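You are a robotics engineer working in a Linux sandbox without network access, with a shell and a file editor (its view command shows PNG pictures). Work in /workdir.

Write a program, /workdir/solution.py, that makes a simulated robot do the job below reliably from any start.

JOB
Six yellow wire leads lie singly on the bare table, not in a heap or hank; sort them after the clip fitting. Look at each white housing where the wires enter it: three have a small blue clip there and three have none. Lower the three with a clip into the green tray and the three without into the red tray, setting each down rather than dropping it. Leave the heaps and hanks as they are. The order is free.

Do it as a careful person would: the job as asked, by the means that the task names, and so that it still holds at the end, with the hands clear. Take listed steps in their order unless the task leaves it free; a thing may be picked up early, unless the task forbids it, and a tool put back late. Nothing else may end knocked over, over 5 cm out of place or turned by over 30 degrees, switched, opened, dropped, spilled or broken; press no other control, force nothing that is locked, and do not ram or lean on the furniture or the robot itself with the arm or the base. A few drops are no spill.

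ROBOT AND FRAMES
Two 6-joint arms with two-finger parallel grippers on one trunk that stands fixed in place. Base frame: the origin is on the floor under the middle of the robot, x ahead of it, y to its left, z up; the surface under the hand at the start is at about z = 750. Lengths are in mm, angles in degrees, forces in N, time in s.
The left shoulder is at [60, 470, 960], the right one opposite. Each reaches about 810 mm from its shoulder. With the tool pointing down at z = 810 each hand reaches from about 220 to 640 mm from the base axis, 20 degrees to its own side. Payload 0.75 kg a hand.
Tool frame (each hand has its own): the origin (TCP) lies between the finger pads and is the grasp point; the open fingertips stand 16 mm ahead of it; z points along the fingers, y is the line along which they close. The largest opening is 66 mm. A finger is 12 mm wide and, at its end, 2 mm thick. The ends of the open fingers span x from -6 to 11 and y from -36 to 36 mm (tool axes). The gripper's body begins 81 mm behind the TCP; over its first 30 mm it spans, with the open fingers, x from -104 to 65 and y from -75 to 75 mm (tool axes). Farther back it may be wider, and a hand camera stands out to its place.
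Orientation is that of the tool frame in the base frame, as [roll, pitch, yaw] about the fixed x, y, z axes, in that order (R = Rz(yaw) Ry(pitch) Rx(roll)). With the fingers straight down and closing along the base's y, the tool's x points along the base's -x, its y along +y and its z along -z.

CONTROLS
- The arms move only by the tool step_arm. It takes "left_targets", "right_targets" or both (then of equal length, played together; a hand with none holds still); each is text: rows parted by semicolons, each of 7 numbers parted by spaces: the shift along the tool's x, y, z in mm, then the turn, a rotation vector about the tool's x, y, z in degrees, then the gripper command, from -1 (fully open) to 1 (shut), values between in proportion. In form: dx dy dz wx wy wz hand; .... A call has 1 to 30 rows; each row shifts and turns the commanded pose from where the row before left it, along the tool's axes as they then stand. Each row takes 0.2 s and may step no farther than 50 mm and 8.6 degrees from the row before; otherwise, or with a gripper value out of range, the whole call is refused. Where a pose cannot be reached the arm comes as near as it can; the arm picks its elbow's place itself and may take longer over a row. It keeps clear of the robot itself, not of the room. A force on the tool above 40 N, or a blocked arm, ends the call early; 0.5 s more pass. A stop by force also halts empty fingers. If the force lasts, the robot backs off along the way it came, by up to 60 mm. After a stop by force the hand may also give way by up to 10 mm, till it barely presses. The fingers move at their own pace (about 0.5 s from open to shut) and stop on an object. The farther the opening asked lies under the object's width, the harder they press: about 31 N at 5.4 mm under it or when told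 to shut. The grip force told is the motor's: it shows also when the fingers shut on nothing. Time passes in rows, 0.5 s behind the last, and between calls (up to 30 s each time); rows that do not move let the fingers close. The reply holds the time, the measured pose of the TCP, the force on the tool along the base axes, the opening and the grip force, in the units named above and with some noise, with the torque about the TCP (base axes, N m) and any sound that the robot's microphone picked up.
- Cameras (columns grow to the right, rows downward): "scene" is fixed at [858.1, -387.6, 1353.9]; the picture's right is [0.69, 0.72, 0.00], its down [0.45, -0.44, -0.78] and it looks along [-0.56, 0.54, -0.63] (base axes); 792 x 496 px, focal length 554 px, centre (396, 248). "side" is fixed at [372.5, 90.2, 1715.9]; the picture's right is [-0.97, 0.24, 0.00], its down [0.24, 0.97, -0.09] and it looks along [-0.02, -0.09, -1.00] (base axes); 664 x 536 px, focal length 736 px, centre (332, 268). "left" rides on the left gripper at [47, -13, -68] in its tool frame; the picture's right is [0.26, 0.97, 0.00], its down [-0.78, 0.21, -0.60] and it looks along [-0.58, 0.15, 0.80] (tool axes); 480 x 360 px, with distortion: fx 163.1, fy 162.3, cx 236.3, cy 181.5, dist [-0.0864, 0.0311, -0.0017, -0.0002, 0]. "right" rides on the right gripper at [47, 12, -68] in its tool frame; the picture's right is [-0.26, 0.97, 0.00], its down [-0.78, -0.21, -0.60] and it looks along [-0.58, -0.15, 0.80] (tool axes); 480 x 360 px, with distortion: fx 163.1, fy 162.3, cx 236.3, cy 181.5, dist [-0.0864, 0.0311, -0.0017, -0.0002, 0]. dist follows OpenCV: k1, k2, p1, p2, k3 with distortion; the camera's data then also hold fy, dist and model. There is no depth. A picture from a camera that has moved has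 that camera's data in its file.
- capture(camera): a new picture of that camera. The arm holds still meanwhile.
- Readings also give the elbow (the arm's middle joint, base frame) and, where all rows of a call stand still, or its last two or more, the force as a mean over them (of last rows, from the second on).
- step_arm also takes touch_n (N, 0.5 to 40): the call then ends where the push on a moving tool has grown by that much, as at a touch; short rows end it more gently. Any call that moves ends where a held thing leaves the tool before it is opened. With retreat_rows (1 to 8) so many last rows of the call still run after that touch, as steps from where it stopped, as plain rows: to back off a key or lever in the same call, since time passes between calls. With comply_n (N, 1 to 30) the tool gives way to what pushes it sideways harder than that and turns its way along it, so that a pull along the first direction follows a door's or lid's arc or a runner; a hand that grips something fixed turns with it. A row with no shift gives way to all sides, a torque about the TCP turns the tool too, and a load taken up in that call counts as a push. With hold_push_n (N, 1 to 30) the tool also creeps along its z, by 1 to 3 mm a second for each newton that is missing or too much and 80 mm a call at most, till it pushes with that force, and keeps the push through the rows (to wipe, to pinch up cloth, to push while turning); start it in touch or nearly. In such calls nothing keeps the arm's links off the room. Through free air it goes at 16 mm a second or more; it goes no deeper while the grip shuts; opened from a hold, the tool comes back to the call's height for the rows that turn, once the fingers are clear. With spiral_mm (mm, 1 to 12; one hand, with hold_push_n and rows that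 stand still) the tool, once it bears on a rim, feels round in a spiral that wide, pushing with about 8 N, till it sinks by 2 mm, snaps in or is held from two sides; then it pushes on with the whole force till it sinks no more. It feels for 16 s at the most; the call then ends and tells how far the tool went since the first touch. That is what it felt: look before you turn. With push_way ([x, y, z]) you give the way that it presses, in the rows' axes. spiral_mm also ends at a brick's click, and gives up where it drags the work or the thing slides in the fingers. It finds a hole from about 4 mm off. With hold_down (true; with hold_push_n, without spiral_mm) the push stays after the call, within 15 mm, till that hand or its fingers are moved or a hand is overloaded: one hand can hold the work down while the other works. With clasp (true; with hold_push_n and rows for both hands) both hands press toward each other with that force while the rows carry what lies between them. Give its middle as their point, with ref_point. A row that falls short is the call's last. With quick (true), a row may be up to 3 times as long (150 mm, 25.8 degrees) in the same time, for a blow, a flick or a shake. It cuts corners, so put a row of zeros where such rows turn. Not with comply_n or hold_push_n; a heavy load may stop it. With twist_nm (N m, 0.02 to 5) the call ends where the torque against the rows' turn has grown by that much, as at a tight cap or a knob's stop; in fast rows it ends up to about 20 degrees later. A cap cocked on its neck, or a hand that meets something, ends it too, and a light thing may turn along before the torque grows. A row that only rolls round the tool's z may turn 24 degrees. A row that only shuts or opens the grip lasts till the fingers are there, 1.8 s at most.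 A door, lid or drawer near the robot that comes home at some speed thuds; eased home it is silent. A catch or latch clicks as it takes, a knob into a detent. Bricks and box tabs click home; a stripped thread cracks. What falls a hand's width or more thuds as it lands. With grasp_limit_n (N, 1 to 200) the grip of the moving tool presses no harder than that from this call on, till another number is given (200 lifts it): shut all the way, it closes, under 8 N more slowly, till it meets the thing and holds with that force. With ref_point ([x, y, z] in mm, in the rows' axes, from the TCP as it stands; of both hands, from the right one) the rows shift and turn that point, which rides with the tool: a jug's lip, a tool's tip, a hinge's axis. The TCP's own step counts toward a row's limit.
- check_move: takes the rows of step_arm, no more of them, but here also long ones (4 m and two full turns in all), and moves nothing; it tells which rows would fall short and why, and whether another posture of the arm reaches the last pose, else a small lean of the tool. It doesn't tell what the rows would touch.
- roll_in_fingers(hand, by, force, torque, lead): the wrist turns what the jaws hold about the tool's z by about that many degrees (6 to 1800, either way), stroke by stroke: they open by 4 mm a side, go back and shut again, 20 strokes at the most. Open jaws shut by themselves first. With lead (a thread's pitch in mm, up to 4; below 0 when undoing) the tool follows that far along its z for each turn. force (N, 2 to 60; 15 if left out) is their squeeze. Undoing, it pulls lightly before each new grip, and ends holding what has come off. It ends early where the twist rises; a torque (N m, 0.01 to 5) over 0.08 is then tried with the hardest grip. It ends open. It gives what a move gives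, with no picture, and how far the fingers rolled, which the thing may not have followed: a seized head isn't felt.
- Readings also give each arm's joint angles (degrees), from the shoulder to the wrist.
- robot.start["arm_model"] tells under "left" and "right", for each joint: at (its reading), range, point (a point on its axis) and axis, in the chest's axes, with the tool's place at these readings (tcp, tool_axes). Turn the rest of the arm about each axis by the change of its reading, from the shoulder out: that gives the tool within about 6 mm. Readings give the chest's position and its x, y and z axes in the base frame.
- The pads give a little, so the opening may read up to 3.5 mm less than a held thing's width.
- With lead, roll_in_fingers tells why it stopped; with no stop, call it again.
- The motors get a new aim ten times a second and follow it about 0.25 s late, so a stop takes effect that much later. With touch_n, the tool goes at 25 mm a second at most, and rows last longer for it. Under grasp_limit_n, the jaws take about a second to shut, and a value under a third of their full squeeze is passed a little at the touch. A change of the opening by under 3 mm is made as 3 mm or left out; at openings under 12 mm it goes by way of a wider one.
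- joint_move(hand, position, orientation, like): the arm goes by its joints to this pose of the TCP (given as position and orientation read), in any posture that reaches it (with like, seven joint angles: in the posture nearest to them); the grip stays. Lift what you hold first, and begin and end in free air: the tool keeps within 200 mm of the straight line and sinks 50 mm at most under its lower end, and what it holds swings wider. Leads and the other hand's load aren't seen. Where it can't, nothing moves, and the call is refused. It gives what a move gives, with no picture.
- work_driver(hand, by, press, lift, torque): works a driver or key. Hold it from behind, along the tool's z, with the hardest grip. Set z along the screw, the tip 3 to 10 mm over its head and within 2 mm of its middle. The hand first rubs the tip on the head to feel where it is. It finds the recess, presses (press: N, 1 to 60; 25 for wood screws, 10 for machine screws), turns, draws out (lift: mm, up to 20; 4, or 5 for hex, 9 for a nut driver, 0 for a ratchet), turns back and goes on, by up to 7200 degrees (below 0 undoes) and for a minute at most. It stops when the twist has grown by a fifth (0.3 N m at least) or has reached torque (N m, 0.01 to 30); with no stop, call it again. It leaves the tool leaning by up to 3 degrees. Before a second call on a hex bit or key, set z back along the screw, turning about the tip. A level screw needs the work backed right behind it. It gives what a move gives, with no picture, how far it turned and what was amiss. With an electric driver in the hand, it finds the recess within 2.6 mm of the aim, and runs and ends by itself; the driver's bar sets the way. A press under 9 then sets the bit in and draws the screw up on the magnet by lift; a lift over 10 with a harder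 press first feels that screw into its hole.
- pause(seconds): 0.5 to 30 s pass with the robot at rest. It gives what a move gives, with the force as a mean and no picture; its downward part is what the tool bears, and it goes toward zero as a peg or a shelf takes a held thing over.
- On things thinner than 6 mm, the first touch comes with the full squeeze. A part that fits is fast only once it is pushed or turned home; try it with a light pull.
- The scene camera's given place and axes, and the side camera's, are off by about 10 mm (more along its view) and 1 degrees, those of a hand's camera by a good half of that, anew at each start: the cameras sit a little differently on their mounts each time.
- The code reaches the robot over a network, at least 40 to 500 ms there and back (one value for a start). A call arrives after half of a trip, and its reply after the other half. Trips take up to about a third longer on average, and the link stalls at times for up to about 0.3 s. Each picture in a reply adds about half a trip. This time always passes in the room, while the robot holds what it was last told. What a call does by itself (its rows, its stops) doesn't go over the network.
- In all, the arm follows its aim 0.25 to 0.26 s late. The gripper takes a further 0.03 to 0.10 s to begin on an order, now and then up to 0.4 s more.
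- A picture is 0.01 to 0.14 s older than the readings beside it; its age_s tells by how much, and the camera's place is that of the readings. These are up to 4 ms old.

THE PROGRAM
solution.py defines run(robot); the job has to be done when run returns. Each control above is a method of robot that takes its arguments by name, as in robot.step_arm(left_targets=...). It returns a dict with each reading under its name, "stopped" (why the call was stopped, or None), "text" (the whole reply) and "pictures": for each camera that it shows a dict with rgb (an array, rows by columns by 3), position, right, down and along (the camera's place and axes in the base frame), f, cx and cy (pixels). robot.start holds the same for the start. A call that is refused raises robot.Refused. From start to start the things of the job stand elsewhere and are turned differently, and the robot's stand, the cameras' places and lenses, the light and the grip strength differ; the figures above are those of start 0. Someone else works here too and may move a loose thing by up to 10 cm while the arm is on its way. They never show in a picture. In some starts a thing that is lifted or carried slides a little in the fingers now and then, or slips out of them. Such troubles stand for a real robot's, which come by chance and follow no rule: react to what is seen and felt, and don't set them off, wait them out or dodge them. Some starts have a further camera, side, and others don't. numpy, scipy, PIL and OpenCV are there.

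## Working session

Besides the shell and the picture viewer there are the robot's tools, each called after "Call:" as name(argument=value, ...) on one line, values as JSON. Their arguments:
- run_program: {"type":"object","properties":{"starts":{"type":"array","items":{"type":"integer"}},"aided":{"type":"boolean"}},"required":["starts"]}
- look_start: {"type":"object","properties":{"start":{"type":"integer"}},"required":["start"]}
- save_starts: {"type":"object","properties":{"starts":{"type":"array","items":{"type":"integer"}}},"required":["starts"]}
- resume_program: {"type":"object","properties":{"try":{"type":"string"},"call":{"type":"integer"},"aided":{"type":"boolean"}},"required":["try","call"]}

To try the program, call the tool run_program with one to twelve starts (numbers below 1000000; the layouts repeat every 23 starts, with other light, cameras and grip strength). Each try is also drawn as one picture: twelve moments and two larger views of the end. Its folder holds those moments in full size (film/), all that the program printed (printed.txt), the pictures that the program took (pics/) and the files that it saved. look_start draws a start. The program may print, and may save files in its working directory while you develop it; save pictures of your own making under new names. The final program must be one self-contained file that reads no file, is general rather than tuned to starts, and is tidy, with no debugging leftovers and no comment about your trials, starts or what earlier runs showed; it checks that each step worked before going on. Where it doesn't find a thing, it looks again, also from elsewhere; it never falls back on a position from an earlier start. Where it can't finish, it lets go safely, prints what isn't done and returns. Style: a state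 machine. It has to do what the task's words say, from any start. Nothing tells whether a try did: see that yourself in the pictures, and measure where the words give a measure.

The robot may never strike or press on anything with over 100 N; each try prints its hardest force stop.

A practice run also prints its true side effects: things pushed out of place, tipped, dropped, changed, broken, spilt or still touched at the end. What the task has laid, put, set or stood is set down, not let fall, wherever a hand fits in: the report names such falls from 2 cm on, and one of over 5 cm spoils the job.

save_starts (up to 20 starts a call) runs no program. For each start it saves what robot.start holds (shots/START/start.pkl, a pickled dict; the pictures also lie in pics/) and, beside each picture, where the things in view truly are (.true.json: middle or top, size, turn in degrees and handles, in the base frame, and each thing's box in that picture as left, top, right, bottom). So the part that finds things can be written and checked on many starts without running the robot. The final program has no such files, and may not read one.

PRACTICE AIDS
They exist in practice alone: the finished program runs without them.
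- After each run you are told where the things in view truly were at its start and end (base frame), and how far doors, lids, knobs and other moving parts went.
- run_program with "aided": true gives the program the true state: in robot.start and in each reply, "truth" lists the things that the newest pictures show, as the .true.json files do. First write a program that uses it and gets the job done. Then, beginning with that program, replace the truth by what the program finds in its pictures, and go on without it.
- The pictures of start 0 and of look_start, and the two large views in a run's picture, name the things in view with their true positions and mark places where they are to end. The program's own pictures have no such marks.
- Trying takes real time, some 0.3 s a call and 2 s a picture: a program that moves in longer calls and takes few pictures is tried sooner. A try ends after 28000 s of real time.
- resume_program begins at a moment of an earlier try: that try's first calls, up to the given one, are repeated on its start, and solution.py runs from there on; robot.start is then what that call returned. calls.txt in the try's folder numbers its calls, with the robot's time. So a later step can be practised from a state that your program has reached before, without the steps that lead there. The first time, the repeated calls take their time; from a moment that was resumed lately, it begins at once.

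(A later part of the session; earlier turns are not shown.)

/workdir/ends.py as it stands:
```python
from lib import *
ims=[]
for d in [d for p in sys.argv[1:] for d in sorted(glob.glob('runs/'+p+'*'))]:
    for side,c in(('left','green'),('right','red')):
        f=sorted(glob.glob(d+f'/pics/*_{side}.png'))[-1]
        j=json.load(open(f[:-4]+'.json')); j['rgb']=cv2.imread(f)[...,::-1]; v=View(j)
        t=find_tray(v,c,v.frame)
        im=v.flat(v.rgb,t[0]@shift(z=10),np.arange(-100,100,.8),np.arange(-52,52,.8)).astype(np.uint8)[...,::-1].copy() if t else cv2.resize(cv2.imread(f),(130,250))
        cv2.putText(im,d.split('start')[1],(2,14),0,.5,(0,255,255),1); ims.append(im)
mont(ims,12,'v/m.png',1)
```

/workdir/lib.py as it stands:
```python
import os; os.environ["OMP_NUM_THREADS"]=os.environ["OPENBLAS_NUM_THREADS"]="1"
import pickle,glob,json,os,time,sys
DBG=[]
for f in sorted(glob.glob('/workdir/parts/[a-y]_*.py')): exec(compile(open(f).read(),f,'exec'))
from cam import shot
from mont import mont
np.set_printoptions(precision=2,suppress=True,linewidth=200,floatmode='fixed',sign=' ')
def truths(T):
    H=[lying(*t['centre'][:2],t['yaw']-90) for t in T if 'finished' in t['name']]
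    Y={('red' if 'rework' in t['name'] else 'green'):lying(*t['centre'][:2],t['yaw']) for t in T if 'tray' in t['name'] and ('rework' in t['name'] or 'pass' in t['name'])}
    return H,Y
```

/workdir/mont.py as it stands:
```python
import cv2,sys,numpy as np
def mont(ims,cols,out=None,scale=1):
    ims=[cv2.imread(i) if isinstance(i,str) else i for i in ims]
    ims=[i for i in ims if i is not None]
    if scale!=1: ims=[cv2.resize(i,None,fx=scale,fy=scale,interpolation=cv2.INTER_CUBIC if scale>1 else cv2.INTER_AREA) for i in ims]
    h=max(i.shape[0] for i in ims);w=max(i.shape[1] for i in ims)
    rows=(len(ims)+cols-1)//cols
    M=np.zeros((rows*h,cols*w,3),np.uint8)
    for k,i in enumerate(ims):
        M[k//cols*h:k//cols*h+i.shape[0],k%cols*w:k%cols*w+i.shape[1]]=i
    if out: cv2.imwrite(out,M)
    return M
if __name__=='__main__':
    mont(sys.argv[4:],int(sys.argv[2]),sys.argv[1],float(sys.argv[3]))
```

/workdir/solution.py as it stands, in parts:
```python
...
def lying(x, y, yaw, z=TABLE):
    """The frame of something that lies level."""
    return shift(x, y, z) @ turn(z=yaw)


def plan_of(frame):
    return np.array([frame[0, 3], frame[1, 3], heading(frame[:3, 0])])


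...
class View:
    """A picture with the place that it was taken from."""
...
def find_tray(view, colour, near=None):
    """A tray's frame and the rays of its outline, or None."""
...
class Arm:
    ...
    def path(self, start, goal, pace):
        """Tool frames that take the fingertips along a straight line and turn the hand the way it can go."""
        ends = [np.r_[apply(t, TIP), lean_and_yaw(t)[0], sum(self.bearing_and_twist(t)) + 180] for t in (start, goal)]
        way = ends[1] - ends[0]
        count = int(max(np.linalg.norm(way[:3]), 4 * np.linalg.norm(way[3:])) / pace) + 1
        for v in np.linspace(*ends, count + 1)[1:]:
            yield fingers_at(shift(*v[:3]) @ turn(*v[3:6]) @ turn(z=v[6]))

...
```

```bash
cd /workdir && python3 ends.py 032 && cp v/m.png v/ends32.png && python3 - <<'E'
from lib import *
fs=sorted(glob.glob('runs/032_start135/pics/*_left.png'))
for f in fs:
    j=json.load(open(f[:-4]+'.json')); j['rgb']=cv2.imread(f)[...,::-1]; v=View(j)
    t=find_tray(v,'green',lying(559,144,24))
    print(os.path.basename(f),v.frame[:3,3],t and plan_of(t[0]))
E
md5sum solution.py runs/032_start143/solution.py
```

```text
000_left.png [  269.30   143.80  1113.00] [ 572.43  139.54   23.26]
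006_left.png [  484.10   260.80  1057.60] [ 564.36  150.52   22.56]
009_left.png [  400.60   101.90  1021.60] [ 563.34  144.42   23.59]
011_left.png [  513.50   217.70  1050.20] [ 565.09  146.05   23.20]
014_left.png [ 458.00  149.70  971.90] [ 560.32  142.89   23.36]
016_left.png [  489.90    89.00  1037.10] [ 560.84  142.41   23.93]
019_left.png [  421.00   145.80  1042.90] [ 562.49  143.67   22.79]
160_left.png [ 303.10  105.30  983.40] [ 572.42  140.63   22.35]
164_left.png [ 364.30   98.30  874.40] None
173_left.png [ 358.10   84.70  831.70] None
181_left.png [ 491.80  129.00  882.20] [ 561.44  137.14   22.26]
196_left.png [  558.10   200.90  1011.50] [ 561.41  139.32   24.28]
198_left.png [ 241.20  109.30  987.10] [ 574.32  138.24   21.28]
202_left.png [ 301.10   98.00  878.90] None
211_left.png [ 300.40   83.30  831.90] None
218_left.png [ 500.70  109.30  878.10] [ 557.43  136.29   22.34]
220_left.png [ 483.40  105.90  879.30] [ 557.76  137.05   24.04]
236_left.png [  559.40   172.30  1013.30] [ 560.61  139.12   24.34]
239_left.png [  484.30   175.40  1005.80] [ 559.88  144.21   23.92]
241_left.png [ 178.90  114.50  987.90] [ 569.65  133.84   24.66]
244_left.png [ 241.30   96.80  875.60] None
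254_left.png [ 252.70   84.80  830.60] None
261_left.png [ 496.30  109.90  878.70] [ 557.86  135.41   23.94]
276_left.png [  554.40   183.60  1014.10] [ 557.71  137.23   25.48]
279_left.png [ 494.80  188.90  985.80] [ 555.32  141.99   24.38]
0e7b4a5440934321bb5054e1b1ecd6ef  solution.py
0e7b4a5440934321bb5054e1b1ecd6ef  runs/032_start143/solution.py
```

View /workdir/v/ends32.png

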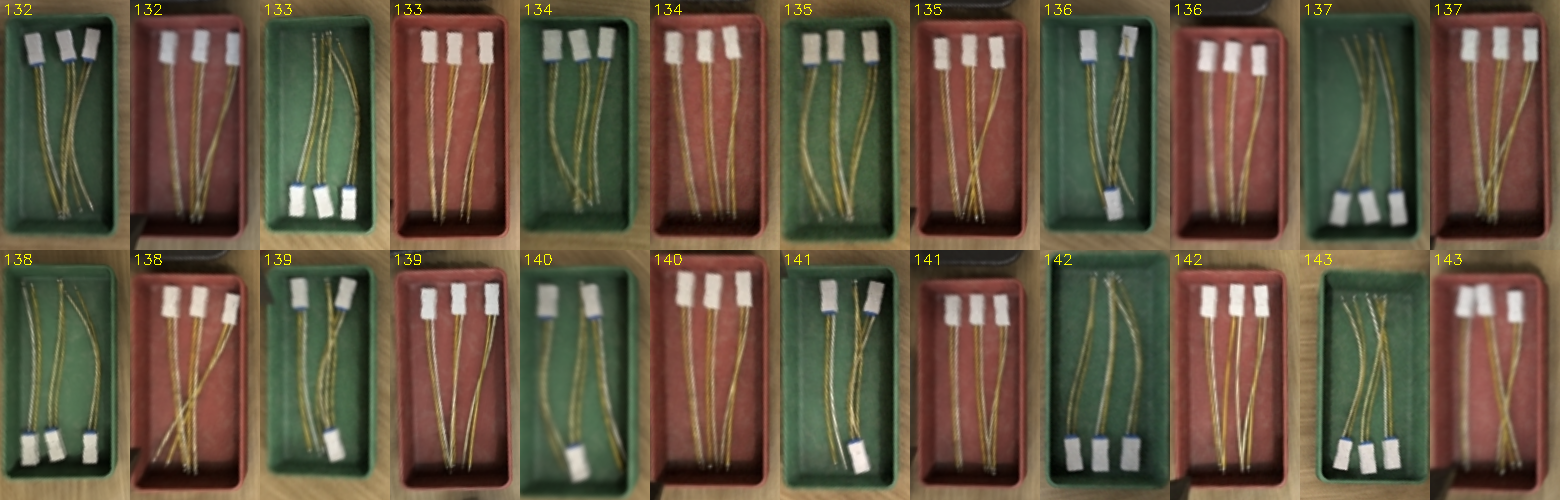

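View /workdir/runs/032_start135/film.png

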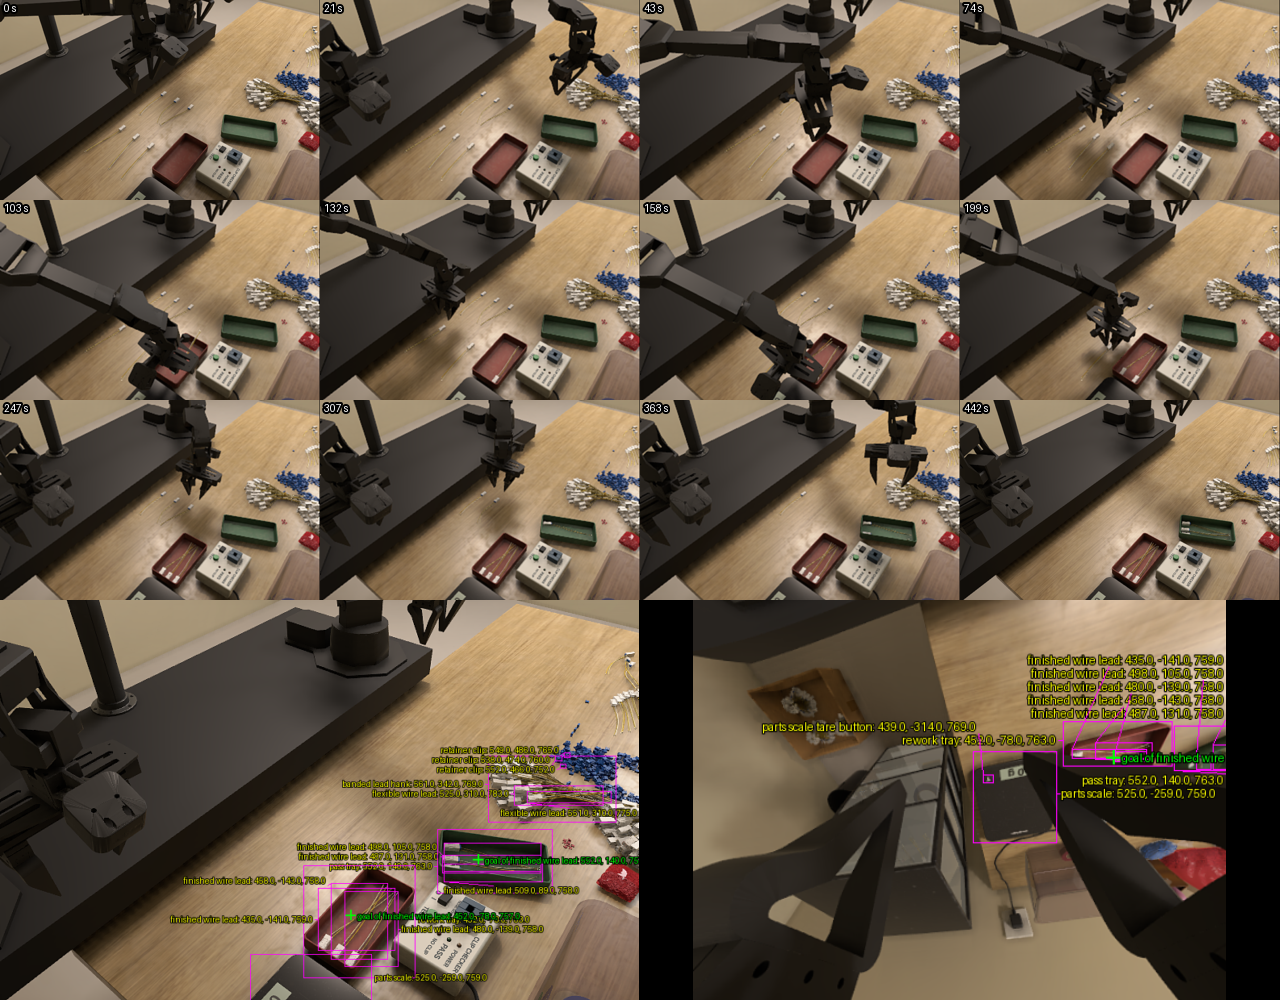

